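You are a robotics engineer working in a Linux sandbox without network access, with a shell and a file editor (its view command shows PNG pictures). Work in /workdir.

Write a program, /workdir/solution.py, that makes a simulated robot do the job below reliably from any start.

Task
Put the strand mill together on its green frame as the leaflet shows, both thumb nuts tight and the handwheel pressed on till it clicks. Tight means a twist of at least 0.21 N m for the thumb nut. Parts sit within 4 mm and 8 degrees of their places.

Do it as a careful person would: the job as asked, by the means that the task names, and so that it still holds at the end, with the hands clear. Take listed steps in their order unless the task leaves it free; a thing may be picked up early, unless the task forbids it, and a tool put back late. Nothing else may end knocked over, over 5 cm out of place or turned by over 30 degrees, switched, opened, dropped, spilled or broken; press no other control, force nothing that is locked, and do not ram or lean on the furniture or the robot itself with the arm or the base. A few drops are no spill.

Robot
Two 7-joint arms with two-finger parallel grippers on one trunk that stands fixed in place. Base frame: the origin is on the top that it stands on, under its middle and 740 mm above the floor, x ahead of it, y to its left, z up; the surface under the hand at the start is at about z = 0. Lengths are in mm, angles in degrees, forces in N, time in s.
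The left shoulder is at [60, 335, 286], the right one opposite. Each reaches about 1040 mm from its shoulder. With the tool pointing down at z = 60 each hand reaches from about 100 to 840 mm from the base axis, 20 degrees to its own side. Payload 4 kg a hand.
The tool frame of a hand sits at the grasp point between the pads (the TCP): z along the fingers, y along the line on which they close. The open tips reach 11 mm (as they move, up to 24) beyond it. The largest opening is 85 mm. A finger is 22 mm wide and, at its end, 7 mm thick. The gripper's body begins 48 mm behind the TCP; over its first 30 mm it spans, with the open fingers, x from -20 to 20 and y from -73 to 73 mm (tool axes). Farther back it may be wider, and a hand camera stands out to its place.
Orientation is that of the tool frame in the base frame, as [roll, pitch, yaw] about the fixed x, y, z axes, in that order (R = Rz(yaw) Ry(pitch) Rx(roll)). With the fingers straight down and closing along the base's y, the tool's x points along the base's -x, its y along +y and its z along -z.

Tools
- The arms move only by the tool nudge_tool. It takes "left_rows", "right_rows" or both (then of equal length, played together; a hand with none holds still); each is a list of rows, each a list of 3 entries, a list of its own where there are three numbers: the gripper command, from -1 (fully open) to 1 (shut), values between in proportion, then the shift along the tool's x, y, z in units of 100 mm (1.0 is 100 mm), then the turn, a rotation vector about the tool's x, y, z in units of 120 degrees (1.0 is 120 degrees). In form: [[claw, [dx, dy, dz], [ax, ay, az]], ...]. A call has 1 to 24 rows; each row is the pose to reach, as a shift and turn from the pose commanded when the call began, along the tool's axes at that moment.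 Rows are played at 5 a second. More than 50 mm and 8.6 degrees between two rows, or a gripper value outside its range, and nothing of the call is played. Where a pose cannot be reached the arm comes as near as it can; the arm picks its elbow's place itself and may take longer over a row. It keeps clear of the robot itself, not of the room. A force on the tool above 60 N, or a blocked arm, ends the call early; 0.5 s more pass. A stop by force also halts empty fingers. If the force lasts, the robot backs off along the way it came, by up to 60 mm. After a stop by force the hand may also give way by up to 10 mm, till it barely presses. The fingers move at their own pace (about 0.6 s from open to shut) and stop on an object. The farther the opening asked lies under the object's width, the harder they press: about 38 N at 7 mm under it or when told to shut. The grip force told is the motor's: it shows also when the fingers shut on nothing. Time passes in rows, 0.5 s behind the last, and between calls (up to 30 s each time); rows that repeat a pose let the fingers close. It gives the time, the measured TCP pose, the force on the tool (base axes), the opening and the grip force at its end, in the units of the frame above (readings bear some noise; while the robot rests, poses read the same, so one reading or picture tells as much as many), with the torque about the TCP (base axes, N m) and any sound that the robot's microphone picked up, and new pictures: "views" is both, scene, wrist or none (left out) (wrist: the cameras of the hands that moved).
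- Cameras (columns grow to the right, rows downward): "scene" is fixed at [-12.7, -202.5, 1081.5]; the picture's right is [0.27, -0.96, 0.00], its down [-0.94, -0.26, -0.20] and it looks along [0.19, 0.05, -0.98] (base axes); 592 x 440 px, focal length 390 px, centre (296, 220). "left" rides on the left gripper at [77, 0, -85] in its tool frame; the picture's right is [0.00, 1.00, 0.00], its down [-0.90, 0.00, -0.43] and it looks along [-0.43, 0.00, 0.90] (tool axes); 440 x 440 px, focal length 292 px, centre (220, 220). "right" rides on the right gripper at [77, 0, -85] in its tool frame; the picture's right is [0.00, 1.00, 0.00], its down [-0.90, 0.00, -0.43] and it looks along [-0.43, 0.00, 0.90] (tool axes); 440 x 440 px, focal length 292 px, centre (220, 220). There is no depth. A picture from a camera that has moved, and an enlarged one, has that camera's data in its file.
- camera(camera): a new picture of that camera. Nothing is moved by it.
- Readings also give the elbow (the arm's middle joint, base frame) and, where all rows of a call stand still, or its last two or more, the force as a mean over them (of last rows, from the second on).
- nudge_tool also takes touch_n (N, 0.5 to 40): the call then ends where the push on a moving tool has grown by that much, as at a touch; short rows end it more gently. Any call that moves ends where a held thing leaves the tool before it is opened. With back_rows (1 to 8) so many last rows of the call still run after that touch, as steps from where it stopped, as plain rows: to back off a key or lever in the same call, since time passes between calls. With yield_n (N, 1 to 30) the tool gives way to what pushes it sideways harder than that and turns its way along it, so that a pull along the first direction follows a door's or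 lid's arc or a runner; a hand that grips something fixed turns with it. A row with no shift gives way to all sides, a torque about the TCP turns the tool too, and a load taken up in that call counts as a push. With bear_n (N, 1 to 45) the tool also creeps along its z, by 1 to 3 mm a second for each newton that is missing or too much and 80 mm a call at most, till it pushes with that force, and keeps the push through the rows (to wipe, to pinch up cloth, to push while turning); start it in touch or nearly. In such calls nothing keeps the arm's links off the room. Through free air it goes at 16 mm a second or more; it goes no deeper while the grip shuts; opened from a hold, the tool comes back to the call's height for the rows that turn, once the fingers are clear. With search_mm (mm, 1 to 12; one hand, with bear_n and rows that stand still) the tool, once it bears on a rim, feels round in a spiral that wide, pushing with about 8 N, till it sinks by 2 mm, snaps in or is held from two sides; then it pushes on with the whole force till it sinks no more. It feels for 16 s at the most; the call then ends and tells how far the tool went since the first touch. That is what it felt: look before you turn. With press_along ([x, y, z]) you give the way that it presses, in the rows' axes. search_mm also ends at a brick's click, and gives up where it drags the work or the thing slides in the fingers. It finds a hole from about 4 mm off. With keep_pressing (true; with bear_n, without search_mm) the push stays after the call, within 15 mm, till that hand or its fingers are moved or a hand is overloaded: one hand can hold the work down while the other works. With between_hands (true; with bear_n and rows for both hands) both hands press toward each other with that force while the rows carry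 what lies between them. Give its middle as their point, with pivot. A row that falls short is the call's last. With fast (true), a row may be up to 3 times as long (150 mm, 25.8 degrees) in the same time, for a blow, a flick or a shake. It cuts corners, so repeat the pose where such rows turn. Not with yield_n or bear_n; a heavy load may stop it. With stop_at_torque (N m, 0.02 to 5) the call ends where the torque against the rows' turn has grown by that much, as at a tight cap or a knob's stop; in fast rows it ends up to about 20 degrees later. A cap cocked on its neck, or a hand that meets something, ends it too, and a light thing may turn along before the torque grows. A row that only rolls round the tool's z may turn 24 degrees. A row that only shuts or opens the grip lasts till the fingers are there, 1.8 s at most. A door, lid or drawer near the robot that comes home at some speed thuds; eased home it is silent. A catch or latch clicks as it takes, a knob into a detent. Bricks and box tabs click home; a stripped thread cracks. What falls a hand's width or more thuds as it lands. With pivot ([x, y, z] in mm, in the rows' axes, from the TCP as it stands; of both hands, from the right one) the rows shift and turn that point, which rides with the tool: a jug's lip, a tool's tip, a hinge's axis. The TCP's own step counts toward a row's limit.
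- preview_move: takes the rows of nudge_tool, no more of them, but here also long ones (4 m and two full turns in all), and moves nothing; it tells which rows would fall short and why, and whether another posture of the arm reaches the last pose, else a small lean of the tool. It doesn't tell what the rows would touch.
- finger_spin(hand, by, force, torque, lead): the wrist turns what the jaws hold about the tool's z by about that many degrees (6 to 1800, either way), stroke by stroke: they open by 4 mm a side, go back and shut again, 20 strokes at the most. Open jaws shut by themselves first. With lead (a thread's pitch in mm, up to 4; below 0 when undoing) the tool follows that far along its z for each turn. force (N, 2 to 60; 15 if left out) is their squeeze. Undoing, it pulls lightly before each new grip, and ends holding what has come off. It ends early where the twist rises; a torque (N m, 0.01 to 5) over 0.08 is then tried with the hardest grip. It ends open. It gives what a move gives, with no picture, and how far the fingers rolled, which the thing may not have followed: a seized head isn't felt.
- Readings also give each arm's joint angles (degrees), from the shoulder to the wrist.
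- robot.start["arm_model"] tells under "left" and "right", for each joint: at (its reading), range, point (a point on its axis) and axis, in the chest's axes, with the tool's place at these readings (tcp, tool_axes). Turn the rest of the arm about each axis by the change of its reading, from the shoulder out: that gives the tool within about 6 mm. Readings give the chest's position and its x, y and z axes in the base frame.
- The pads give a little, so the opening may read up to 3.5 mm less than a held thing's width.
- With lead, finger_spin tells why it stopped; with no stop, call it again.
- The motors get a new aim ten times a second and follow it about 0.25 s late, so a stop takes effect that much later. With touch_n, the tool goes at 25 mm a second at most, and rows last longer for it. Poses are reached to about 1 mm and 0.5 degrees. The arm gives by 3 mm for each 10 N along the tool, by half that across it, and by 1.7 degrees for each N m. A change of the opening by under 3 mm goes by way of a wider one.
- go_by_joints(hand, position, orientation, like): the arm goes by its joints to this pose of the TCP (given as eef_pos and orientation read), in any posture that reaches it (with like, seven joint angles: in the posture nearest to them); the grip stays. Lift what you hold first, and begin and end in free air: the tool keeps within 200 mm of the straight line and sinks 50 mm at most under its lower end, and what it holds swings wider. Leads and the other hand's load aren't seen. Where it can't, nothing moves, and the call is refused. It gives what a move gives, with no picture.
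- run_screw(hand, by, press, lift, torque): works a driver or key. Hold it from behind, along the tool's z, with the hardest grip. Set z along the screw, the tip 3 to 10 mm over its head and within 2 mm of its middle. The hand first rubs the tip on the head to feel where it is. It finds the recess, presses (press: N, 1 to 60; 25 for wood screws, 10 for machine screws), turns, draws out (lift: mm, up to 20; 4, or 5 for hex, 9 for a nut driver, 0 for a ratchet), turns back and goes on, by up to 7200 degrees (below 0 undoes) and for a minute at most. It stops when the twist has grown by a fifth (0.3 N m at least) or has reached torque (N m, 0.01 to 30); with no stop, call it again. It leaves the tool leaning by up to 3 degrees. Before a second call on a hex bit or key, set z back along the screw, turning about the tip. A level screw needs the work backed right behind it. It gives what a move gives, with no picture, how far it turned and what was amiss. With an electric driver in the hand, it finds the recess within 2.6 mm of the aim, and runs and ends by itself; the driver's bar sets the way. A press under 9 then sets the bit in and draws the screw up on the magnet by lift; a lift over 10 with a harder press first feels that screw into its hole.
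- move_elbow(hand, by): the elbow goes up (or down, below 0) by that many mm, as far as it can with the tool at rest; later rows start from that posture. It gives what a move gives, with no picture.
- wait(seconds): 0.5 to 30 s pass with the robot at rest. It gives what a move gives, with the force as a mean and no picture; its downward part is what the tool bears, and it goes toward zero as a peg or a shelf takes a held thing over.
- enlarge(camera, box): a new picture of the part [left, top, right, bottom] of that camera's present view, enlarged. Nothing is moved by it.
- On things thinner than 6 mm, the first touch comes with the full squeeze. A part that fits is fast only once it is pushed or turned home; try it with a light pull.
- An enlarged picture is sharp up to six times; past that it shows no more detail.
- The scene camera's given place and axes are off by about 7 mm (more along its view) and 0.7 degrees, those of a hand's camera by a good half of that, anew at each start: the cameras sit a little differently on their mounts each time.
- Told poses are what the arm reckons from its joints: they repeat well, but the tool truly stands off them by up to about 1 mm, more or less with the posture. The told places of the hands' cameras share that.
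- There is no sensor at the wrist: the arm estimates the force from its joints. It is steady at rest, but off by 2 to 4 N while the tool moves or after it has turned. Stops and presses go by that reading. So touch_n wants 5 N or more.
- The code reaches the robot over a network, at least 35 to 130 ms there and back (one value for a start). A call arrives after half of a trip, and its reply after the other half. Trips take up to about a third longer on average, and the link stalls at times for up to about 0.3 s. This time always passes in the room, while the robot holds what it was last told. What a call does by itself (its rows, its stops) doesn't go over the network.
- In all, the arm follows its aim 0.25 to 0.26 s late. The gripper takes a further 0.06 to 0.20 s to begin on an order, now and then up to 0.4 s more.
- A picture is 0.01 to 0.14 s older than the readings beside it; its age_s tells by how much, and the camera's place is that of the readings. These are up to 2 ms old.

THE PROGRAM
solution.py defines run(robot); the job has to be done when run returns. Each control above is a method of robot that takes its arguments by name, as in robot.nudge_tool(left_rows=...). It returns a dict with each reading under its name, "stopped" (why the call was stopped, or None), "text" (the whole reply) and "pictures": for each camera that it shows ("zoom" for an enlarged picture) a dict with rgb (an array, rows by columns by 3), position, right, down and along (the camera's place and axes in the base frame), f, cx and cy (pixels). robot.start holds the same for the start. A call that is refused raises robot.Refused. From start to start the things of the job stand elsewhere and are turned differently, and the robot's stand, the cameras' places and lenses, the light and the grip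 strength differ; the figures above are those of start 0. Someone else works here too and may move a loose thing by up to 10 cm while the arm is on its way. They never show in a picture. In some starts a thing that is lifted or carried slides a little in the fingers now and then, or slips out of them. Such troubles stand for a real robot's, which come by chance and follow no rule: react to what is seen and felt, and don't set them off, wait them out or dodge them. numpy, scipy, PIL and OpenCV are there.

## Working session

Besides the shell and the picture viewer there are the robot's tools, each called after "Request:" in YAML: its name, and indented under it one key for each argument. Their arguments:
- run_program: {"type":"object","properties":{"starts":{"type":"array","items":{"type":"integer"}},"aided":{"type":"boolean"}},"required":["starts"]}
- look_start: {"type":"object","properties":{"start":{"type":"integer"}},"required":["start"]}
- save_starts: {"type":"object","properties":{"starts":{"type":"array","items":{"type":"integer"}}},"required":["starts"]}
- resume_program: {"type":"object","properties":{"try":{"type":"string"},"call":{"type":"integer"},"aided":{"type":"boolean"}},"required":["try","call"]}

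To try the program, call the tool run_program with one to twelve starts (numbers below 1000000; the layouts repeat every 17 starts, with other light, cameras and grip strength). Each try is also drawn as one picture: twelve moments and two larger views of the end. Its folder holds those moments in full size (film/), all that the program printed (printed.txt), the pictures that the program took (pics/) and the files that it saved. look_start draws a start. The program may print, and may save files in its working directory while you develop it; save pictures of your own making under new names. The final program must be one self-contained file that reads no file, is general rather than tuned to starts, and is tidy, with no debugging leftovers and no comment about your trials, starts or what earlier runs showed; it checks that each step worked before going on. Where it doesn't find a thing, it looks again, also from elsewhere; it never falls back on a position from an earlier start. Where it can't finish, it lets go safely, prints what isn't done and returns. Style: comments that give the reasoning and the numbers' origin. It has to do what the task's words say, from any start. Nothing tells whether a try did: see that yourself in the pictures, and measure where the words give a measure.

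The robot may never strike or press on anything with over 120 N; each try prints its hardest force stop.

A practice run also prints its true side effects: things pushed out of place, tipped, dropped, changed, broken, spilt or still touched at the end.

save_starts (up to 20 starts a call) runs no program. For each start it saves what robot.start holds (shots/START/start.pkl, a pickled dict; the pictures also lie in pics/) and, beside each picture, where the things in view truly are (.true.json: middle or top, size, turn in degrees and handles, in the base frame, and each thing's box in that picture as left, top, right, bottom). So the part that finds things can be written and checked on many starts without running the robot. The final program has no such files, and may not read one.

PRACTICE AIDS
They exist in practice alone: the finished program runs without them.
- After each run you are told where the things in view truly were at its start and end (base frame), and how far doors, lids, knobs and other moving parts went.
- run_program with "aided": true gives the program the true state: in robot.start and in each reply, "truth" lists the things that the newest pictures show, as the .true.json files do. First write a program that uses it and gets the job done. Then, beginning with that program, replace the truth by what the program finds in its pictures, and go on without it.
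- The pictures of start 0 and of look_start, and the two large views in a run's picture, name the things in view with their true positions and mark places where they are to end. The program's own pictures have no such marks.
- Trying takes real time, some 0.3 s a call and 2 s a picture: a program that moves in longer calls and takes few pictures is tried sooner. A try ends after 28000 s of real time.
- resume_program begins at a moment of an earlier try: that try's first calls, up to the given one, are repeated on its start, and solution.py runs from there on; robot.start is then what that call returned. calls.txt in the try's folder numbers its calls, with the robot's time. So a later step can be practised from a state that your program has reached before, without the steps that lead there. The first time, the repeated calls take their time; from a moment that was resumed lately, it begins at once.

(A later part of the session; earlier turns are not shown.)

Request:
run_program:
  starts: [117,118,5001,5002,5003,5004,5005,5006,5007,5008,5009,5010]

```text
start 117: the program ran to its end; ended at 1575 s after 517 calls; force stops 0; side effects: none; picture: runs/034_start117/film.png
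truly, at the start (base frame, mm): brass bearing block middle [96.0, 50.0, 8.0], turned 157.0 degrees; black spacer block middle [107.0, -46.0, 16.0], turned 143.0 degrees; brass bearing block middle [227.0, 333.0, 18.0], turned -82.0 degrees; brass bearing block middle [65.0, 141.0, 8.0], turned 2.0 degrees; black spacer block middle [437.0, 151.0, 16.0], turned 31.0 degrees; brass bearing block middle [326.0, 348.0, 18.0], turned -82.0 degrees; top plate middle [399.0, -5.0, 15.0], turned -73.0 degrees; silver grooved roller middle [258.0, -224.0, 32.0], turned -6.0 degrees; white grooved roller middle [326.0, -225.0, 32.0], turned -12.0 degrees; thumb nut middle [96.0, -155.0, 8.0], turned -142.0 degrees; thumb nut middle [283.0, 9.0, 18.0], turned 82.0 degrees; red handwheel middle [387.0, -326.0, 38.0], turned 171.0 degrees; mill leaflet middle [609.0, -54.0, 133.0], turned -95.0 degrees; roller board middle [332.0, -237.0, 17.0], turned -99.0 degrees; block board middle [286.0, 271.0, 5.0], turned -82.0 degrees; window lid middle [465.0, -475.0, 17.0], turned -90.0 degrees
truly, at the end (base frame, mm): brass bearing block middle [270.0, 81.0, 42.0], turned -90.0 degrees; black spacer block middle [269.0, -60.0, 64.0], turned -90.0 degrees; brass bearing block middle [270.0, -60.0, 42.0], turned -90.0 degrees; black spacer block middle [270.0, 80.0, 64.0], turned -90.0 degrees; brass bearing block middle [270.0, -60.0, 87.0], turned -90.0 degrees; top plate middle [270.0, 11.0, 109.0], turned -90.0 degrees; silver grooved roller middle [270.0, 3.0, 49.0], turned 180.0 degrees; white grooved roller middle [270.0, 10.0, 80.0], turned 0.0 degrees; thumb nut middle [294.0, -60.0, 109.0], turned 170.0 degrees; thumb nut middle [246.0, 80.0, 109.0], turned 154.0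 degrees; red handwheel middle [270.0, -95.0, 49.0], turned 1.0 degrees; red gift box middle [305.0, -705.0, 26.0], turned -90.0 degrees; gold divider middle [219.0, -475.0, 22.0], turned -90.0 degrees; gold divider middle [255.0, -475.0, 22.0], turned -90.0 degrees; gold divider middle [291.0, -475.0, 22.0], turned -90.0 degrees; gold divider middle [327.0, -475.0, 22.0], turned -90.0 degrees
looking round: done
left lower bearing block: the brass bearing block is not seen where it lay
left lower bearing block: done
right lower bearing block: done
silver roller: done
left spacer block: done
right spacer block: done
white roller: done
left upper bearing block: done
right upper bearing block: done
top plate: done
left thumb nut: done
right thumb nut: done
handwheel: done
hands clear: done
The strand mill is together.

start 118: the program ran to its end; ended at 1487 s after 509 calls; force stops 0; side effects: none; picture: runs/034_start118/film.png
truly, at the start (base frame, mm): brass bearing block middle [18.0, 115.0, 8.0], turned 20.0 degrees; black spacer block middle [260.0, 17.0, 26.0], turned -159.0 degrees; brass bearing block middle [233.0, 336.0, 18.0], turned -84.0 degrees; brass bearing block middle [121.0, 61.0, 8.0], turned 65.0 degrees; black spacer block middle [378.0, 125.0, 16.0], turned 82.0 degrees; brass bearing block middle [333.0, 347.0, 18.0], turned -84.0 degrees; top plate middle [388.0, 2.0, 15.0], turned -93.0 degrees; silver grooved roller middle [255.0, -221.0, 32.0], turned 1.0 degrees; white grooved roller middle [323.0, -214.0, 32.0], turned -5.0 degrees; thumb nut middle [426.0, 173.0, 8.0], turned -73.0 degrees; thumb nut middle [42.0, -94.0, 8.0], turned -66.0 degrees; red handwheel middle [396.0, -305.0, 38.0], turned 178.0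 degrees; mill leaflet middle [563.0, 20.0, 133.0], turned -89.0 degrees; block board middle [291.0, 272.0, 5.0], turned -84.0 degrees; roller board middle [330.0, -224.0, 17.0], turned -92.0 degrees
truly, at the end (base frame, mm): brass bearing block middle [271.0, -60.0, 42.0], turned -90.0 degrees; black spacer block middle [270.0, -60.0, 64.0], turned -90.0 degrees; brass bearing block middle [271.0, 81.0, 42.0], turned -90.0 degrees; black spacer block middle [270.0, 81.0, 64.0], turned 90.0 degrees; brass bearing block middle [270.0, -60.0, 87.0], turned -90.0 degrees; top plate middle [271.0, 11.0, 109.0], turned -90.0 degrees; silver grooved roller middle [270.0, 3.0, 49.0], turned 0.0 degrees; white grooved roller middle [270.0, 10.0, 80.0], turned 180.0 degrees; thumb nut middle [246.0, 80.0, 109.0], turned -98.0 degrees; thumb nut middle [294.0, -60.0, 109.0], turned 19.0 degrees; red handwheel middle [270.0, -95.0, 49.0], turned 180.0 degrees; red gift box middle [305.0, -705.0, 26.0], turned -90.0 degrees; gold divider middle [219.0, -475.0, 22.0], turned -90.0 degrees; gold divider middle [255.0, -475.0, 22.0], turned -90.0 degrees; gold divider middle [291.0, -475.0, 22.0], turned -90.0 degrees; gold divider middle [327.0, -475.0, 22.0], turned -90.0 degrees
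looking round: done
left lower bearing block: done
right lower bearing block: done
silver roller: done
left spacer block: done
right spacer block: done
white roller: done
left upper bearing block: done
right upper bearing block: done
top plate: done
left thumb nut: done
right thumb nut: done
handwheel: done
hands clear: done
The strand mill is together.

start 5001: the program ran to its end; ended at 1464 s after 475 calls; force stops 0; side effects: none; picture: runs/034_start5001/film.png
truly, at the start (base frame, mm): brass bearing block middle [411.0, 188.0, 8.0], turned 135.0 degrees; black spacer block middle [90.0, -217.0, 16.0], turned 33.0 degrees; brass bearing block middle [124.0, 171.0, 18.0], turned -78.0 degrees; brass bearing block middle [107.0, 11.0, 17.0], turned 122.0 degrees; black spacer block middle [464.0, 71.0, 16.0], turned 141.0 degrees; brass bearing block middle [221.0, 191.0, 18.0], turned -78.0 degrees; top plate middle [354.0, -151.0, 15.0], turned -90.0 degrees; silver grooved roller middle [183.0, -376.0, 32.0], turned 1.0 degrees; white grooved roller middle [250.0, -369.0, 32.0], turned -5.0 degrees; thumb nut middle [-7.0, -236.0, 8.0], turned -141.0 degrees; thumb nut middle [383.0, -374.0, 8.0], turned 139.0 degrees; red handwheel middle [323.0, -461.0, 38.0], turned 178.0 degrees; mill leaflet middle [537.0, -210.0, 133.0], turned -86.0 degrees; roller board middle [258.0, -380.0, 17.0], turned -92.0 degrees; block board middle [187.0, 113.0, 5.0], turned -78.0 degrees; window lid middle [415.0, -625.0, 17.0], turned -90.0 degrees
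truly, at the end (base frame, mm): brass bearing block middle [220.0, -210.0, 42.0], turned -90.0 degrees; black spacer block middle [221.0, -70.0, 64.0], turned 90.0 degrees; brass bearing block middle [220.0, -70.0, 87.0], turned 90.0 degrees; brass bearing block middle [221.0, -70.0, 42.0], turned 90.0 degrees; black spacer block middle [220.0, -210.0, 64.0], turned -90.0 degrees; brass bearing block middle [220.0, -209.0, 87.0], turned -90.0 degrees; top plate middle [221.0, -139.0, 109.0], turned 90.0 degrees; silver grooved roller middle [220.0, -148.0, 49.0], turned 0.0 degrees; white grooved roller middle [221.0, -139.0, 80.0], turned 0.0 degrees; thumb nut middle [196.0, -70.0, 109.0], turned -98.0 degrees; thumb nut middle [244.0, -210.0, 109.0], turned 52.0 degrees; red handwheel middle [220.0, -246.0, 49.0], turned 1.0 degrees; gold divider middle [241.0, -625.0, 22.0], turned -90.0 degrees; gold divider middle [205.0, -625.0, 22.0], turned -90.0 degrees; gold divider middle [277.0, -625.0, 22.0], turned -90.0 degrees; gold divider middle [169.0, -625.0, 22.0], turned -90.0 degrees
looking round: done
left lower bearing block: done
right lower bearing block: done
silver roller: done
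left spacer block: done
right spacer block: done
white roller: done
left upper bearing block: done
right upper bearing block: done
top plate: done
left thumb nut: done
right thumb nut: done
handwheel: done
hands clear: done
The strand mill is together.

start 5002: the program ran to its end; ended at 2032 s after 716 calls; force stops 0; side effects: none; picture: runs/034_start5002/film.png
truly, at the start (base frame, mm): brass bearing block middle [78.0, 99.0, 8.0], turned 166.0 degrees; black spacer block middle [-7.0, 213.0, 16.0], turned 83.0 degrees; brass bearing block middle [225.0, 321.0, 18.0], turned -89.0 degrees; brass bearing block middle [431.0, 277.0, 8.0], turned 174.0 degrees; black spacer block middle [230.0, 193.0, 26.0], turned -12.0 degrees; brass bearing block middle [325.0, 322.0, 18.0], turned -89.0 degrees; top plate middle [347.0, 27.0, 15.0], turned -89.0 degrees; silver grooved roller middle [190.0, -224.0, 32.0], turned 4.0 degrees; white grooved roller middle [257.0, -214.0, 32.0], turned -3.0 degrees; thumb nut middle [404.0, -170.0, 8.0], turned 118.0 degrees; thumb nut middle [109.0, -21.0, 8.0], turned -127.0 degrees; red handwheel middle [334.0, -302.0, 38.0], turned -179.0 degrees; mill leaflet middle [555.0, -89.0, 133.0], turned -93.0 degrees; block board middle [275.0, 251.0, 5.0], turned -89.0 degrees; roller board middle [265.0, -224.0, 17.0], turned -89.0 degrees
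truly, at the end (base frame, mm): black spacer block middle [220.0, -60.0, 64.0], turned -90.0 degrees; brass bearing block middle [220.0, -60.0, 42.0], turned 90.0 degrees; brass bearing block middle [220.0, -60.0, 87.0], turned -90.0 degrees; top plate middle [221.0, 11.0, 109.0], turned 90.0 degrees; white grooved roller middle [220.0, 12.0, 80.0], turned 0.0 degrees; thumb nut middle [244.0, -60.0, 109.0], turned 102.0 degrees; thumb nut middle [196.0, 80.0, 109.0], turned -149.0 degrees; red handwheel middle [220.0, -96.0, 49.0], turned 180.0 degrees; red gift box middle [255.0, -705.0, 26.0], turned -90.0 degrees; gold divider middle [241.0, -475.0, 22.0], turned -90.0 degrees; gold divider middle [205.0, -475.0, 22.0], turned -90.0 degrees; gold divider middle [277.0, -475.0, 22.0], turned -90.0 degrees; gold divider middle [169.0, -475.0, 22.0], turned -90.0 degrees; divider rack middle [223.0, -475.0, 9.0], turned -90.0 degrees; orange laddu middle [190.0, -864.0, 23.0], turned 90.0 degrees; window lid middle [415.0, -475.0, 17.0], turned -90.0 degrees
looking round: done
left lower bearing block: done
right lower bearing block: done
silver roller: done
left spacer block: stopped in row 1 (right hand): the held thing left the tool; the commanded pose is now the measured one
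left spacer block: the black spacer block is not seen where it lay
left spacer block: the black spacer block no longer lies where it did
left spacer block: done
right spacer block: the black spacer block has slipped out of the fingers
right spacer block: stopped (right hand): the held thing left the tool; the commanded pose is now the measured one
right spacer block: done
white roller: done
left upper bearing block: done
right upper bearing block: done
top plate: done
left thumb nut: the thumb nut is not seen where it lay
left thumb nut: the thumb nut is not seen where it lay
left thumb nut: done
right thumb nut: done
handwheel: the handwheel does not click
handwheel: done
hands clear: done
The strand mill is together.

start 5003: the program ran to its end; ended at 1795 s after 636 calls; force stops 0; side effects: none; picture: runs/034_start5003/film.png
truly, at the start (base frame, mm): brass bearing block middle [291.0, 426.0, 8.0], turned 145.0 degrees; black spacer block middle [105.0, 20.0, 16.0], turned 107.0 degrees; brass bearing block middle [211.0, 324.0, 18.0], turned -89.0 degrees; brass bearing block middle [356.0, 159.0, 18.0], turned -151.0 degrees; black spacer block middle [213.0, -21.0, 26.0], turned -79.0 degrees; brass bearing block middle [311.0, 325.0, 18.0], turned -89.0 degrees; top plate middle [326.0, 25.0, 15.0], turned -92.0 degrees; silver grooved roller middle [198.0, -238.0, 32.0], turned 2.0 degrees; white grooved roller middle [266.0, -232.0, 32.0], turned -5.0 degrees; thumb nut middle [325.0, -243.0, 18.0], turned 156.0 degrees; thumb nut middle [307.0, -100.0, 8.0], turned 0.0 degrees; red handwheel middle [337.0, -325.0, 38.0], turned 177.0 degrees; mill leaflet middle [537.0, 48.0, 133.0], turned -79.0 degrees; roller board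 middle [273.0, -243.0, 17.0], turned -93.0 degrees; block board middle [262.0, 254.0, 5.0], turned -89.0 degrees
truly, at the end (base frame, mm): brass bearing block middle [219.0, -60.0, 42.0], turned 90.0 degrees; black spacer block middle [219.0, -60.0, 64.0], turned 90.0 degrees; brass bearing block middle [220.0, 81.0, 87.0], turned -90.0 degrees; brass bearing block middle [220.0, 80.0, 42.0], turned 90.0 degrees; black spacer block middle [220.0, 80.0, 64.0], turned -90.0 degrees; brass bearing block middle [220.0, -60.0, 87.0], turned -90.0 degrees; top plate middle [220.0, 10.0, 109.0], turned -90.0 degrees; silver grooved roller middle [220.0, 3.0, 49.0], turned 0.0 degrees; white grooved roller middle [220.0, 10.0, 80.0], turned 0.0 degrees; thumb nut middle [244.0, -60.0, 109.0], turned -75.0 degrees; thumb nut middle [196.0, 80.0, 109.0], turned 14.0 degrees; red handwheel middle [220.0, -95.0, 49.0], turned 0.0 degrees; red gift box middle [255.0, -705.0, 26.0], turned -90.0 degrees; gold divider middle [241.0, -475.0, 22.0], turned -90.0 degrees; gold divider middle [205.0, -475.0, 22.0], turned -90.0 degrees; gold divider middle [277.0, -475.0, 22.0], turned -90.0 degrees
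looking round: done
left lower bearing block: done
right lower bearing block: done
silver roller: done
left spacer block: done
right spacer block: stopped (left hand): the held thing left the tool; the commanded pose is now the measured one
right spacer block: done
white roller: the white roller is not seen where it lay
white roller: the white roller cannot be made out where it lay
white roller: done
left upper bearing block: done
right upper bearing block: done
top plate: done
left thumb nut: done
right thumb nut: stopped (left hand): the held thing left the tool; the commanded pose is now the measured one
right thumb nut: done
handwheel: done
hands clear: done
The strand mill is together.

start 5004: the program ran to its end; ended at 2008 s after 678 calls; force stops 0; side effects: none; picture: runs/034_start5004/film.png
truly, at the start (base frame, mm): brass bearing block middle [416.0, 654.0, 8.0], turned 119.0 degrees; black spacer block middle [106.0, 519.0, 26.0], turned 57.0 degrees; brass bearing block middle [95.0, 600.0, 18.0], turned -50.0 degrees; brass bearing block middle [151.0, 303.0, 8.0], turned 126.0 degrees; black spacer block middle [202.0, 364.0, 23.0], turned -110.0 degrees; brass bearing block middle [172.0, 664.0, 18.0], turned -50.0 degrees; top plate middle [374.0, 335.0, 15.0], turned -96.0 degrees; silver grooved roller middle [145.0, 67.0, 32.0], turned 3.0 degrees; white grooved roller middle [212.0, 76.0, 32.0], turned -3.0 degrees; thumb nut middle [357.0, 522.0, 8.0], turned -42.0 degrees; thumb nut middle [453.0, 175.0, 8.0], turned -107.0 degrees; red handwheel middle [289.0, -13.0, 38.0], turned -180.0 degrees; roller board middle [220.0, 66.0, 17.0], turned -90.0 degrees; gold divider middle [327.0, -175.0, 22.0], turned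 -90.0 degrees; gold divider middle [291.0, -175.0, 22.0], turned -90.0 degrees; gold divider middle [255.0, -175.0, 22.0], turned -90.0 degrees
truly, at the end (base frame, mm): black spacer block middle [270.0, 380.0, 64.0], turned -90.0 degrees; brass bearing block middle [269.0, 240.0, 42.0], turned 90.0 degrees; black spacer block middle [269.0, 240.0, 64.0], turned 90.0 degrees; brass bearing block middle [269.0, 240.0, 87.0], turned -90.0 degrees; top plate middle [270.0, 311.0, 109.0], turned 90.0 degrees; silver grooved roller middle [270.0, 302.0, 49.0], turned 0.0 degrees; white grooved roller middle [270.0, 310.0, 80.0], turned 180.0 degrees; thumb nut middle [246.0, 380.0, 109.0], turned -75.0 degrees; thumb nut middle [294.0, 240.0, 109.0], turned 177.0 degrees; red handwheel middle [269.0, 204.0, 49.0], turned 179.0 degrees; orange laddu middle [240.0, -564.0, 23.0], turned 90.0 degrees; orange laddu middle [313.0, -564.0, 23.0], turned -129.0 degrees; block board middle [178.0, 578.0, 5.0], turned -50.0 degrees; square steel tray middle [313.0, -637.0, 6.0], turned -90.0 degrees; cup of fried rings middle [386.0, -564.0, 20.0], turned 12.0 degrees; red gift box middle [305.0, -405.0, 26.0], turned -90.0 degrees
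looking round: done
left lower bearing block: done
right lower bearing block: done
silver roller: done
left spacer block: stopped (left hand): the held thing left the tool; the commanded pose is now the measured one
left spacer block: done
right spacer block: done
white roller: done
left upper bearing block: done
right upper bearing block: done
top plate: done
left thumb nut: done
right thumb nut: stopped (right hand): the held thing left the tool; the commanded pose is now the measured one
right thumb nut: done
handwheel: done
hands clear: done
The strand mill is together.

start 5005: the program ran to its end; ended at 1510 s after 506 calls; force stops 0; side effects: none; picture: runs/034_start5005/film.png
truly, at the start (base frame, mm): brass bearing block middle [149.0, 122.0, 8.0], turned -66.0 degrees; black spacer block middle [376.0, 69.0, 26.0], turned 94.0 degrees; brass bearing block middle [280.0, 209.0, 18.0], turned -82.0 degrees; brass bearing block middle [194.0, -124.0, 14.0], turned 96.0 degrees; black spacer block middle [462.0, 332.0, 16.0], turned -106.0 degrees; brass bearing block middle [380.0, 223.0, 18.0], turned -82.0 degrees; top plate middle [429.0, -70.0, 15.0], turned -84.0 degrees; silver grooved roller middle [212.0, -338.0, 32.0], turned 12.0 degrees; white grooved roller middle [277.0, -319.0, 32.0], turned 5.0 degrees; thumb nut middle [290.0, -71.0, 18.0], turned -137.0 degrees; thumb nut middle [450.0, -235.0, 8.0], turned 134.0 degrees; red handwheel middle [365.0, -396.0, 38.0], turned -172.0 degrees; block board middle [339.0, 147.0, 5.0], turned -82.0 degrees; mill leaflet middle [624.0, -70.0, 133.0], turned -87.0 degrees; roller board middle [286.0, -327.0, 17.0], turned -82.0 degrees; window lid middle [465.0, -575.0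, 17.0], turned -90.0 degrees
truly, at the end (base frame, mm): brass bearing block middle [270.0, -160.0, 42.0], turned -90.0 degrees; black spacer block middle [270.0, -19.0, 64.0], turned 90.0 degrees; brass bearing block middle [270.0, -20.0, 87.0], turned -90.0 degrees; brass bearing block middle [270.0, -20.0, 42.0], turned 90.0 degrees; black spacer block middle [270.0, -160.0, 64.0], turned 90.0 degrees; brass bearing block middle [269.0, -160.0, 87.0], turned -89.0 degrees; top plate middle [271.0, -89.0, 109.0], turned 90.0 degrees; silver grooved roller middle [270.0, -97.0, 49.0], turned 0.0 degrees; white grooved roller middle [270.0, -89.0, 80.0], turned -180.0 degrees; thumb nut middle [246.0, -20.0, 109.0], turned 98.0 degrees; thumb nut middle [294.0, -160.0, 109.0], turned 100.0 degrees; red handwheel middle [269.0, -195.0, 49.0], turned 0.0 degrees; gold divider middle [219.0, -575.0, 22.0], turned -90.0 degrees; gold divider middle [255.0, -575.0, 22.0], turned -90.0 degrees; gold divider middle [291.0, -575.0, 22.0], turned -90.0 degrees; gold divider middle [327.0, -575.0, 22.0], turned -90.0 degrees
looking round: done
left lower bearing block: done
right lower bearing block: done
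silver roller: done
left spacer block: done
right spacer block: done
white roller: done
left upper bearing block: done
right upper bearing block: done
top plate: done
left thumb nut: done
right thumb nut: done
handwheel: done
hands clear: done
The strand mill is together.

start 5006: the program ran to its end; ended at 1682 s after 572 calls; force stops 0; side effects: none; picture: runs/034_start5006/film.png
truly, at the start (base frame, mm): brass bearing block middle [201.0, 38.0, 8.0], turned -14.0 degrees; black spacer block middle [161.0, -119.0, 16.0], turned -177.0 degrees; brass bearing block middle [304.0, 238.0, 18.0], turned -93.0 degrees; brass bearing block middle [208.0, 321.0, 8.0], turned 56.0 degrees; black spacer block middle [278.0, -88.0, 26.0], turned 152.0 degrees; brass bearing block middle [404.0, 233.0, 18.0], turned -93.0 degrees; top plate middle [397.0, -124.0, 15.0], turned -84.0 degrees; silver grooved roller middle [200.0, -344.0, 32.0], turned 3.0 degrees; white grooved roller middle [267.0, -334.0, 32.0], turned -3.0 degrees; thumb nut middle [525.0, -336.0, 8.0], turned 104.0 degrees; thumb nut middle [133.0, -191.0, 8.0], turned -168.0 degrees; red handwheel middle [344.0, -423.0, 38.0], turned -180.0 degrees; mill leaflet middle [603.0, -53.0, 133.0], turned -95.0 degrees; block board middle [350.0, 166.0, 5.0], turned -93.0 degrees; roller board middle [275.0, -344.0, 17.0], turned -90.0 degrees
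truly, at the end (base frame, mm): brass bearing block middle [270.0, -20.0, 42.0], turned -90.0 degrees; black spacer block middle [269.0, -161.0, 64.0], turned 90.0 degrees; brass bearing block middle [270.0, -20.0, 87.0], turned -90.0 degrees; brass bearing block middle [270.0, -160.0, 42.0], turned 90.0 degrees; black spacer block middle [270.0, -21.0, 64.0], turned -90.0 degrees; brass bearing block middle [269.0, -161.0, 87.0], turned -90.0 degrees; top plate middle [270.0, -89.0, 109.0], turned -90.0 degrees; thumb nut middle [294.0, -160.0, 109.0], turned -63.0 degrees; thumb nut middle [246.0, -20.0, 109.0], turned 84.0 degrees; red handwheel middle [270.0, -196.0, 49.0], turned 180.0 degrees; gold divider middle [219.0, -575.0, 22.0], turned -90.0 degrees; gold divider middle [255.0, -575.0, 22.0], turned -90.0 degrees; gold divider middle [291.0, -575.0, 22.0], turned -90.0 degrees; gold divider middle [327.0, -575.0, 22.0], turned -90.0 degrees; divider rack middle [273.0, -575.0, 9.0], turned -90.0 degrees; red gift box middle [305.0, -805.0, 26.0], turned -90.0 degrees
looking round: done
left lower bearing block: done
right lower bearing block: done
silver roller: done
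left spacer block: done
right spacer block: done
white roller: done
left upper bearing block: done
right upper bearing block: stopped in row 3 (left hand): the held thing left the tool; the commanded pose is now the measured one
right upper bearing block: stopped in row 5 (left hand): the held thing left the tool; the commanded pose is now the measured one
right upper bearing block: done
top plate: done
left thumb nut: done
right thumb nut: done
handwheel: done
hands clear: done
The strand mill is together.

start 5007: the program ran to its end; ended at 1611 s after 528 calls; force stops 0; side effects: none; picture: runs/034_start5007/film.png
truly, at the start (base frame, mm): brass bearing block middle [139.0, -20.0, 8.0], turned 103.0 degrees; black spacer block middle [126.0, 183.0, 16.0], turned 135.0 degrees; brass bearing block middle [263.0, 270.0, 18.0], turned -98.0 degrees; brass bearing block middle [207.0, 357.0, 8.0], turned 129.0 degrees; black spacer block middle [310.0, -51.0, 26.0], turned -86.0 degrees; brass bearing block middle [362.0, 256.0, 18.0], turned -98.0 degrees; top plate middle [130.0, -149.0, 15.0], turned 74.0 degrees; silver grooved roller middle [231.0, -280.0, 32.0], turned 1.0 degrees; white grooved roller middle [298.0, -273.0, 32.0], turned -6.0 degrees; thumb nut middle [223.0, 94.0, 11.0], turned -1.0 degrees; thumb nut middle [446.0, -286.0, 8.0], turned -155.0 degrees; red handwheel middle [371.0, -366.0, 38.0], turned 178.0 degrees; mill leaflet middle [606.0, -72.0, 133.0], turned -86.0 degrees; block board middle [303.0, 194.0, 5.0], turned -98.0 degrees; roller board middle [306.0, -284.0, 17.0], turned -92.0 degrees
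truly, at the end (base frame, mm): black spacer block middle [270.0, -110.0, 64.0], turned 90.0 degrees; black spacer block middle [270.0, 30.0, 64.0], turned -90.0 degrees; brass bearing block middle [270.0, -110.0, 87.0], turned 90.0 degrees; top plate middle [271.0, -41.0, 109.0], turned 90.0 degrees; silver grooved roller middle [270.0, -48.0, 49.0], turned 0.0 degrees; thumb nut middle [246.0, 30.0, 109.0], turned 162.0 degrees; thumb nut middle [294.0, -110.0, 109.0], turned -142.0 degrees; red handwheel middle [269.0, -146.0, 49.0], turned 0.0 degrees; gold divider middle [219.0, -525.0, 22.0], turned -90.0 degrees; gold divider middle [255.0, -525.0, 22.0], turned -90.0 degrees; gold divider middle [291.0, -525.0, 22.0], turned -90.0 degrees; gold divider middle [327.0, -525.0, 22.0], turned -90.0 degrees; red gift box middle [305.0, -755.0, 26.0], turned -90.0 degrees; divider rack middle [273.0, -525.0, 9.0], turned -90.0 degrees; window lid middle [465.0, -525.0, 17.0], turned -90.0 degrees
looking round: done
left lower bearing block: done
right lower bearing block: the brass bearing block is not seen where it lay
right lower bearing block: the brass bearing block no longer lies where it did
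right lower bearing block: done
silver roller: done
left spacer block: done
right spacer block: done
white roller: done
left upper bearing block: done
right upper bearing block: done
top plate: done
left thumb nut: done
right thumb nut: done
handwheel: done
hands clear: done
The strand mill is together.

start 5008: the program ran to its end; ended at 1546 s after 528 calls; force stops 0; side effects: none; picture: runs/034_start5008/film.png
truly, at the start (base frame, mm): brass bearing block middle [137.0, 137.0, 8.0], turned 84.0 degrees; black spacer block middle [445.0, 469.0, 16.0], turned 77.0 degrees; brass bearing block middle [244.0, 401.0, 18.0], turned -88.0 degrees; brass bearing block middle [376.0, 233.0, 17.0], turned 130.0 degrees; black spacer block middle [217.0, 492.0, 16.0], turned -46.0 degrees; brass bearing block middle [344.0, 405.0, 18.0], turned -88.0 degrees; top plate middle [404.0, 63.0, 15.0], turned -94.0 degrees; silver grooved roller middle [137.0, -154.0, 32.0], turned 12.0 degrees; white grooved roller middle [202.0, -135.0, 32.0], turned 6.0 degrees; thumb nut middle [267.0, 218.0, 14.0], turned 0.0 degrees; thumb nut middle [392.0, -234.0, 8.0], turned -64.0 degrees; red handwheel middle [291.0, -211.0, 38.0], turned -171.0 degrees; mill leaflet middle [601.0, 188.0, 133.0], turned -93.0 degrees; roller board middle [211.0, -143.0, 17.0], turned -81.0 degrees; block board middle [296.0, 333.0, 5.0], turned -88.0 degrees
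truly, at the end (base frame, mm): brass bearing block middle [270.0, 39.0, 42.0], turned 90.0 degrees; black spacer block middle [270.0, 39.0, 64.0], turned 90.0 degrees; black spacer block middle [270.0, 180.0, 64.0], turned -90.0 degrees; brass bearing block middle [270.0, 39.0, 87.0], turned 90.0 degrees; top plate middle [271.0, 111.0, 109.0], turned -90.0 degrees; white grooved roller middle [270.0, 110.0, 80.0], turned 180.0 degrees; thumb nut middle [294.0, 40.0, 109.0], turned 20.0 degrees; thumb nut middle [246.0, 180.0, 109.0], turned 3.0 degrees; red handwheel middle [270.0, 4.0, 49.0], turned 179.0 degrees; red gift box middle [305.0, -605.0, 26.0], turned -90.0 degrees; orange laddu middle [240.0, -764.0, 23.0], turned 90.0 degrees; orange laddu middle [313.0, -764.0, 23.0], turned -129.0 degrees; square steel tray middle [313.0, -837.0, 6.0], turned -90.0 degrees; gold divider middle [219.0, -375.0, 22.0], turned -90.0 degrees; gold divider middle [255.0, -375.0, 22.0], turned -90.0 degrees; gold divider middle [291.0, -375.0, 22.0], turned -90.0 degrees
looking round: done
left lower bearing block: done
right lower bearing block: done
silver roller: done
left spacer block: done
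right spacer block: done
white roller: done
left upper bearing block: done
right upper bearing block: done
top plate: done
left thumb nut: done
right thumb nut: done
handwheel: done
hands clear: done
The strand mill is together.

start 5009: the program ran to its end; ended at 1707 s after 597 calls; force stops 0; side effects: none; picture: runs/034_start5009/film.png
truly, at the start (base frame, mm): brass bearing block middle [134.0, 80.0, 8.0], turned 47.0 degrees; black spacer block middle [265.0, -26.0, 26.0], turned -178.0 degrees; brass bearing block middle [313.0, 289.0, 18.0], turned -104.0 degrees; brass bearing block middle [274.0, 175.0, 18.0], turned -164.0 degrees; black spacer block middle [364.0, 152.0, 26.0], turned -167.0 degrees; brass bearing block middle [410.0, 264.0, 18.0], turned -104.0 degrees; top plate middle [378.0, -30.0, 15.0], turned 87.0 degrees; silver grooved roller middle [282.0, -271.0, 32.0], turned 12.0 degrees; white grooved roller middle [347.0, -252.0, 32.0], turned 5.0 degrees; thumb nut middle [121.0, -32.0, 8.0], turned 89.0 degrees; thumb nut middle [216.0, -68.0, 18.0], turned 114.0 degrees; red handwheel middle [436.0, -329.0, 38.0], turned -171.0 degrees; block board middle [344.0, 209.0, 5.0], turned -104.0 degrees; mill leaflet middle [605.0, -94.0, 133.0], turned -86.0 degrees; roller board middle [356.0, -261.0, 17.0], turned -81.0 degrees
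truly, at the end (base frame, mm): brass bearing block middle [270.0, -111.0, 42.0], turned 90.0 degrees; black spacer block middle [270.0, -111.0, 64.0], turned -90.0 degrees; brass bearing block middle [270.0, 30.0, 42.0], turned -90.0 degrees; black spacer block middle [270.0, 30.0, 64.0], turned 90.0 degrees; brass bearing block middle [270.0, -110.0, 87.0], turned -90.0 degrees; top plate middle [270.0, -39.0, 109.0], turned -90.0 degrees; silver grooved roller middle [270.0, -48.0, 49.0], turned 0.0 degrees; white grooved roller middle [270.0, -41.0, 80.0], turned 0.0 degrees; thumb nut middle [246.0, 30.0, 109.0], turned 114.0 degrees; thumb nut middle [294.0, -110.0, 109.0], turned 152.0 degrees; red handwheel middle [270.0, -146.0, 49.0], turned 0.0 degrees; gold divider middle [219.0, -525.0, 22.0], turned -90.0 degrees; gold divider middle [255.0, -525.0, 22.0], turned -90.0 degrees; gold divider middle [291.0, -525.0, 22.0], turned -90.0 degrees; gold divider middle [327.0, -525.0, 22.0], turned -90.0 degrees; red gift box middle [305.0, -755.0, 26.0], turned -90.0 degrees
looking round: done
left lower bearing block: the black spacer block is not seen where it lay
left lower bearing block: the thumb nut has slipped out of the fingers
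left lower bearing block: done
right lower bearing block: done
silver roller: done
left spacer block: done
right spacer block: done
white roller: done
left upper bearing block: done
right upper bearing block: done
top plate: done
left thumb nut: done
right thumb nut: done
handwheel: done
hands clear: done
The strand mill is together.

start 5010: the program ran to its end; ended at 1651 s after 509 calls; force stops 0; side effects: none; picture: runs/034_start5010/film.png
truly, at the start (base frame, mm): brass bearing block middle [175.0, 3.0, 8.0], turned 76.0 degrees; black spacer block middle [188.0, 83.0, 16.0], turned -155.0 degrees; brass bearing block middle [206.0, 338.0, 18.0], turned -91.0 degrees; brass bearing block middle [264.0, 209.0, 18.0], turned 110.0 degrees; black spacer block middle [412.0, 305.0, 16.0], turned 106.0 degrees; brass bearing block middle [306.0, 336.0, 18.0], turned -91.0 degrees; top plate middle [421.0, 62.0, 15.0], turned -87.0 degrees; silver grooved roller middle [222.0, -239.0, 32.0], turned 5.0 degrees; white grooved roller middle [289.0, -228.0, 32.0], turned -1.0 degrees; thumb nut middle [152.0, -61.0, 8.0], turned -96.0 degrees; thumb nut middle [366.0, -78.0, 8.0], turned 66.0 degrees; red handwheel middle [368.0, -314.0, 38.0], turned -178.0 degrees; second light switch rocker middle [735.0, 287.0, 503.0], turned to 7.0 degrees (shut -7.0, open 7.0); block board middle [255.0, 267.0, 5.0], turned -91.0 degrees; roller board middle [297.0, -237.0, 17.0], turned -88.0 degrees; mill leaflet middle [609.0, 31.0, 133.0], turned -94.0 degrees
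truly, at the end (base frame, mm): brass bearing block middle [270.0, 80.0, 42.0], turned 90.0 degrees; black spacer block middle [270.0, 80.0, 64.0], turned 90.0 degrees; brass bearing block middle [271.0, -60.0, 87.0], turned -90.0 degrees; brass bearing block middle [270.0, -60.0, 42.0], turned -90.0 degrees; black spacer block middle [271.0, -60.0, 64.0], turned 90.0 degrees; top plate middle [271.0, 11.0, 109.0], turned -90.0 degrees; silver grooved roller middle [270.0, 3.0, 49.0], turned 0.0 degrees; white grooved roller middle [270.0, 10.0, 80.0], turned -180.0 degrees; thumb nut middle [246.0, 80.0, 109.0], turned -154.0 degrees; thumb nut middle [294.0, -60.0, 109.0], turned -129.0 degrees; red handwheel middle [270.0, -95.0, 49.0], turned 1.0 degrees; red gift box middle [305.0, -705.0, 26.0], turned -90.0 degrees; gold divider middle [219.0, -475.0, 22.0], turned -90.0 degrees; gold divider middle [255.0, -475.0, 22.0], turned -90.0 degrees; gold divider middle [291.0, -475.0, 22.0], turned -90.0 degrees; gold divider middle [327.0, -475.0, 22.0], turned -90.0 degrees
truly, parts that move: second light switch rocker turns from -7 (shut) to 7 (open) degrees: 7 at the start, 7 to 7 on the way, 7 at the end
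looking round: done
left lower bearing block: done
right lower bearing block: done
silver roller: done
left spacer block: done
right spacer block: done
white roller: done
left upper bearing block: done
right upper bearing block: done
top plate: done
left thumb nut: done
right thumb nut: done
handwheel: done
hands clear: done
The strand mill is together.
```

```bash
cd /workdir && ls runs/034_start5002 && head -5 runs/034_start5002/calls.txt | cut -c1-300 && tail -60 runs/034_start5002/calls.txt | cut -c1-260
```

```text
calls.txt
film
film.png
pics
printed.txt
solution.py
1 1.2 s nudge_tool
2 2.2 s nudge_tool
3 9.9 s go_by_joints
4 17.9 s go_by_joints
5 22.0 s go_by_joints
656 1910.3 s nudge_tool
657 1911.5 s nudge_tool
658 1912.3 s nudge_tool
659 1912.4 s enlarge
660 1914.0 s camera
661 1915.1 s nudge_tool
662 1915.2 s enlarge
663 1918.4 s nudge_tool
664 1919.3 s nudge_tool
665 1923.4 s nudge_tool
666 1925.6 s nudge_tool
667 1928.4 s nudge_tool
668 1929.2 s nudge_tool
669 1930.2 s nudge_tool
670 1931.5 s nudge_tool
671 1934.7 s go_by_joints
672 1938.2 s go_by_joints
673 1941.6 s go_by_joints
674 1943.0 s nudge_tool
675 1943.0 s enlarge
676 1947.4 s nudge_tool
677 1949.7 s nudge_tool
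678 1951.3 s nudge_tool
679 1952.9 s nudge_tool
680 1954.7 s nudge_tool
681 1955.9 s nudge_tool
682 1959.6 s go_by_joints
683 1959.7 s camera
684 1959.9 s enlarge
685 1967.6 s go_by_joints
686 1967.7 s enlarge
687 1972.5 s nudge_tool
688 1976.0 s go_by_joints
689 1979.3 s go_by_joints
690 1982.0 s go_by_joints
691 1986.6 s go_by_joints
692 1987.4 s nudge_tool
693 1987.5 s enlarge
694 1989.0 s nudge_tool
695 1989.1 s enlarge
696 1992.1 s nudge_tool
697 1994.0 s nudge_tool
698 1995.6 s nudge_tool
699 1996.8 s nudge_tool
700 1996.9 s enlarge
701 2002.1 s go_by_joints
702 2003.4 s go_by_joints
703 2003.5 s enlarge
704 2005.8 s camera
705 2009.7 s nudge_tool
706 2009.8 s enlarge
707 2013.1 s nudge_tool
708 2015.5 s nudge_tool
709 2017.3 s nudge_tool
710 2018.7 s nudge_tool
711 2021.1 s nudge_tool
712 2022.3 s nudge_tool
713 2022.4 s enlarge
714 2028.6 s go_by_joints
715 2032.2 s go_by_joints
```

View /workdir/runs/034_start5002/film.png

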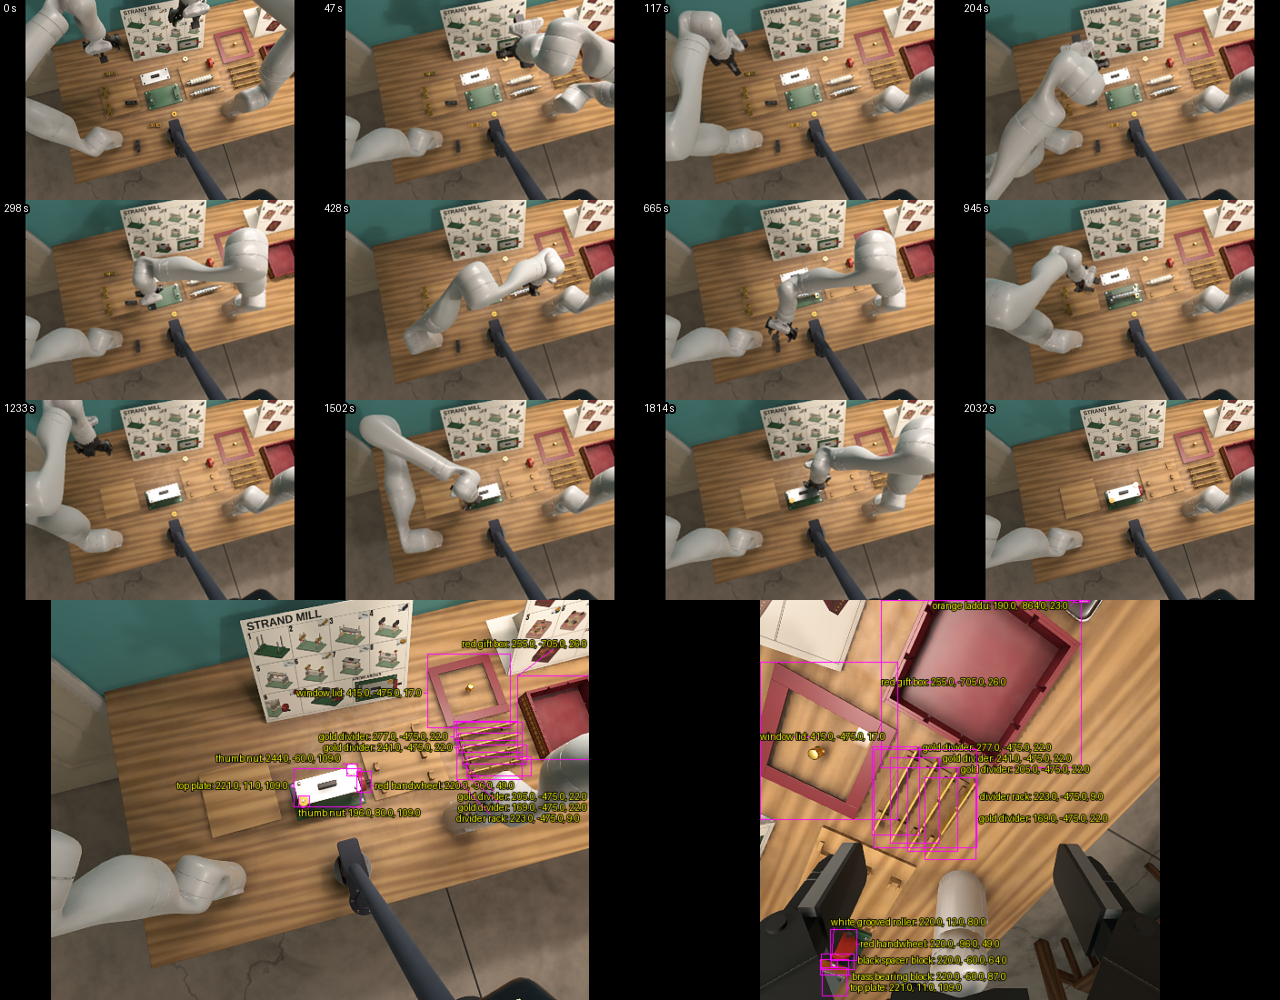

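```bash
cd /workdir && grep -n "click\|snap\|torque" solution.py | cut -c1-170; echo; sed -n '/^def fit_wheel/,/^def [a-z_]*(/p' solution.py | head -120
```

```text
1080:    def has_clicked(self):
1081:        """Whether the handwheel's catch has been heard to snap in, and not to pop out since."""
1082:        return max(self.heard.rfind("snap"), self.heard.rfind("click")) > self.heard.rfind("pop")
1084:    def twirl(self, angle, torque):
1085:        """Turn a nut between the fingers, which end open. Tells whether it took this torque."""
1086:        limit = {"torque": torque} if torque else {}
1090:        return "torque asked" in (reply["stopped"] or "")
2016:        if part.kind is WHEEL and not arm.has_clicked():
2058:        """Bring the held wheel down beside the roller's stub, feel its bore onto it and push till it clicks."""
2069:                if self.feel_in(arm, home, along) and not arm.has_clicked():
2071:            if arm.has_clicked():
2075:        raise Trouble("the handwheel does not click")
```

```bash
cd /workdir && ls runs/034_start5002/pics | tail -40; grep -n "^def \|^class \|^    def " solution.py | sed -n '100,220p'
```

```text
697_zoom.json
697_zoom.png
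698_right.json
698_right.png
700_zoom.json
700_zoom.png
706_zoom.json
706_zoom.png
707_right.json
707_right.png
709_zoom.json
709_zoom.png
716_zoom.json
716_zoom.png
717_right.json
717_right.png
719_zoom.json
719_zoom.png
732_zoom.json
732_zoom.png
740_right.json
740_right.png
741_zoom.json
741_zoom.png
743_zoom.json
743_zoom.png
750_zoom.json
750_zoom.png
752_zoom.json
752_zoom.png
757_zoom.json
757_zoom.png
760_zoom.json
760_zoom.png
761_left.json
761_left.png
763_zoom.json
763_zoom.png
771_zoom.json
771_zoom.png
912:    def forward(self, joints):
923:    def follow(self, joints, target):
935:    def spare(self, joints):
939:    def postures(self, target):
965:    def links(self, joints):
972:class Arm:
975:    def __init__(self, robot, name, readings):
989:    def read(self, what):
993:    def pose(self):
997:    def joints(self):
1001:    def width(self):
1004:    def is_holding(self):
1007:    def column(self):
1011:    def solids(self, joints):
1018:    def call(self, control, **arguments):
1028:    def play(self, targets, **options):
1037:    def settle(self, target):
1041:    def slide(self, target, step=25.0, **options):
1052:    def swing(self, joints):
1070:    def push(self, along, force, rows=8, aside=(0, 0, 0), **options):
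1075:    def withdraw(self):
1080:    def has_clicked(self):
1084:    def twirl(self, angle, torque):
1092:    def open_to(self, width):
1096:    def look(self, point=None, size=None):
1114:    def eyeing(point, distance, yaw, lean):
1137:def shortest_way(postures, is_clear):
1153:def grope(ends, vias, limits, is_clear):
1169:class Part:
1172:    def __init__(self, kind):
1178:    def lose(self, near):
1183:    def centre(self):
1186:    def solids(self):
1190:class Bench:
1191:    def __init__(self, robot):
1201:    def other(self, arm):
1204:    def lying(self, without=None):
1208:    def mill(self, without=None):
1213:    def obstacles(self, arm, without=None, more=()):
1223:    def clearance(self, arm, joints, obstacles):
1231:    def link_clearance(arm, joints, obstacles):
1234:    def route(self, arm, goal):
1253:    def travel(self, arm, goal):
1271:    def park(self, arm):
1275:    def park_both(self):
1279:    def posture_for(self, arm, poses, obstacles):
1310:    def view_from(self, arm, poses):
1327:    def overview(self, arm, station):
1334:    def wide_view(self, arm):
1339:    def survey(self):
1370:    def calibrate(self):
1386:    def lost(self):
1389:    def handiest(self, point):
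1393:    def find_parts(self):
1412:    def shows_well(self, view, part):
1416:    def is_still_there(self, arm, part):
1422:    def accounted_for(self, view, classes):
1428:    def ground_under(self, view, point, kinds):
1434:    def patches(self, view, classes):
1449:    def search(self, arm, view):
1474:    def note_part(self, kind, pose):
1485:    def review(self, arm, view):
1495:    def close_ups(self, part, count):
1514:    def inspect(self, part):
1542:    def note_cradles(self):
1551:    def note_clutter(self, table):
1584:def grips_of(kind):
1602:def lean_of(tool):
1606:def backed_off(tool, by):
1611:def sweep(poses, step):
1617:def hand_fits(obstacles, tools, width, room=0):
1621:class Planner:
1624:    def __init__(self, bench, part):
1633:    def taking(self, arm, tool, width):
1646:    def leaving(self, arm, tools, width):
1655:    def distrust(self, arm, tool):
1659:    def recall(self, check, *arguments):
1666:    def leans(self, pose):
1671:    def carry(self, pose, ways, lean):
1689:    def free_spots(self):
1708:    def ways_down(self, spot, rest):
1719:    def way_aside(self, arm):
1731:    def set_downs(self, pose, spot, rest):
1738:    def leads_on(self, pose, spot, seat):
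1745:    def stopover(self, seat):
1756:    def way_out(self):
1796:class Fitter:
1797:    def __init__(self, robot):
1803:    def persist(self, name, step, *arguments):
1816:    def complete(self, seat):
1824:    def advance(self, seat):
1851:    def in_the_way(self, part):
1856:    def finish(self, seat):
1869:    def sits(self, part, arm):
1881:    def go_to(self, arm, tools):
1888:    def take(self, plan):
1914:    def draw_out(self, planner):
1928:    def check_hold(self, arm):
1944:    def set_down(self, arm, way):
1961:    def let_go(arm, pose):
1965:    def free_hands(self):
1978:    def let_down(self):
1989:    def sight(self, arm, way):
2004:    def install(self, plan, seat):
2020:    def feel_in(self, arm, home, along):
2043:    def lower_in(self, arm, way):
2057:    def press_on(self, arm, way):
2077:    def tighten(self, nut, place):
2094:    def hand_round(self, nut):
2108:    def square_up(arm, nut):
2121:def run(robot):
```

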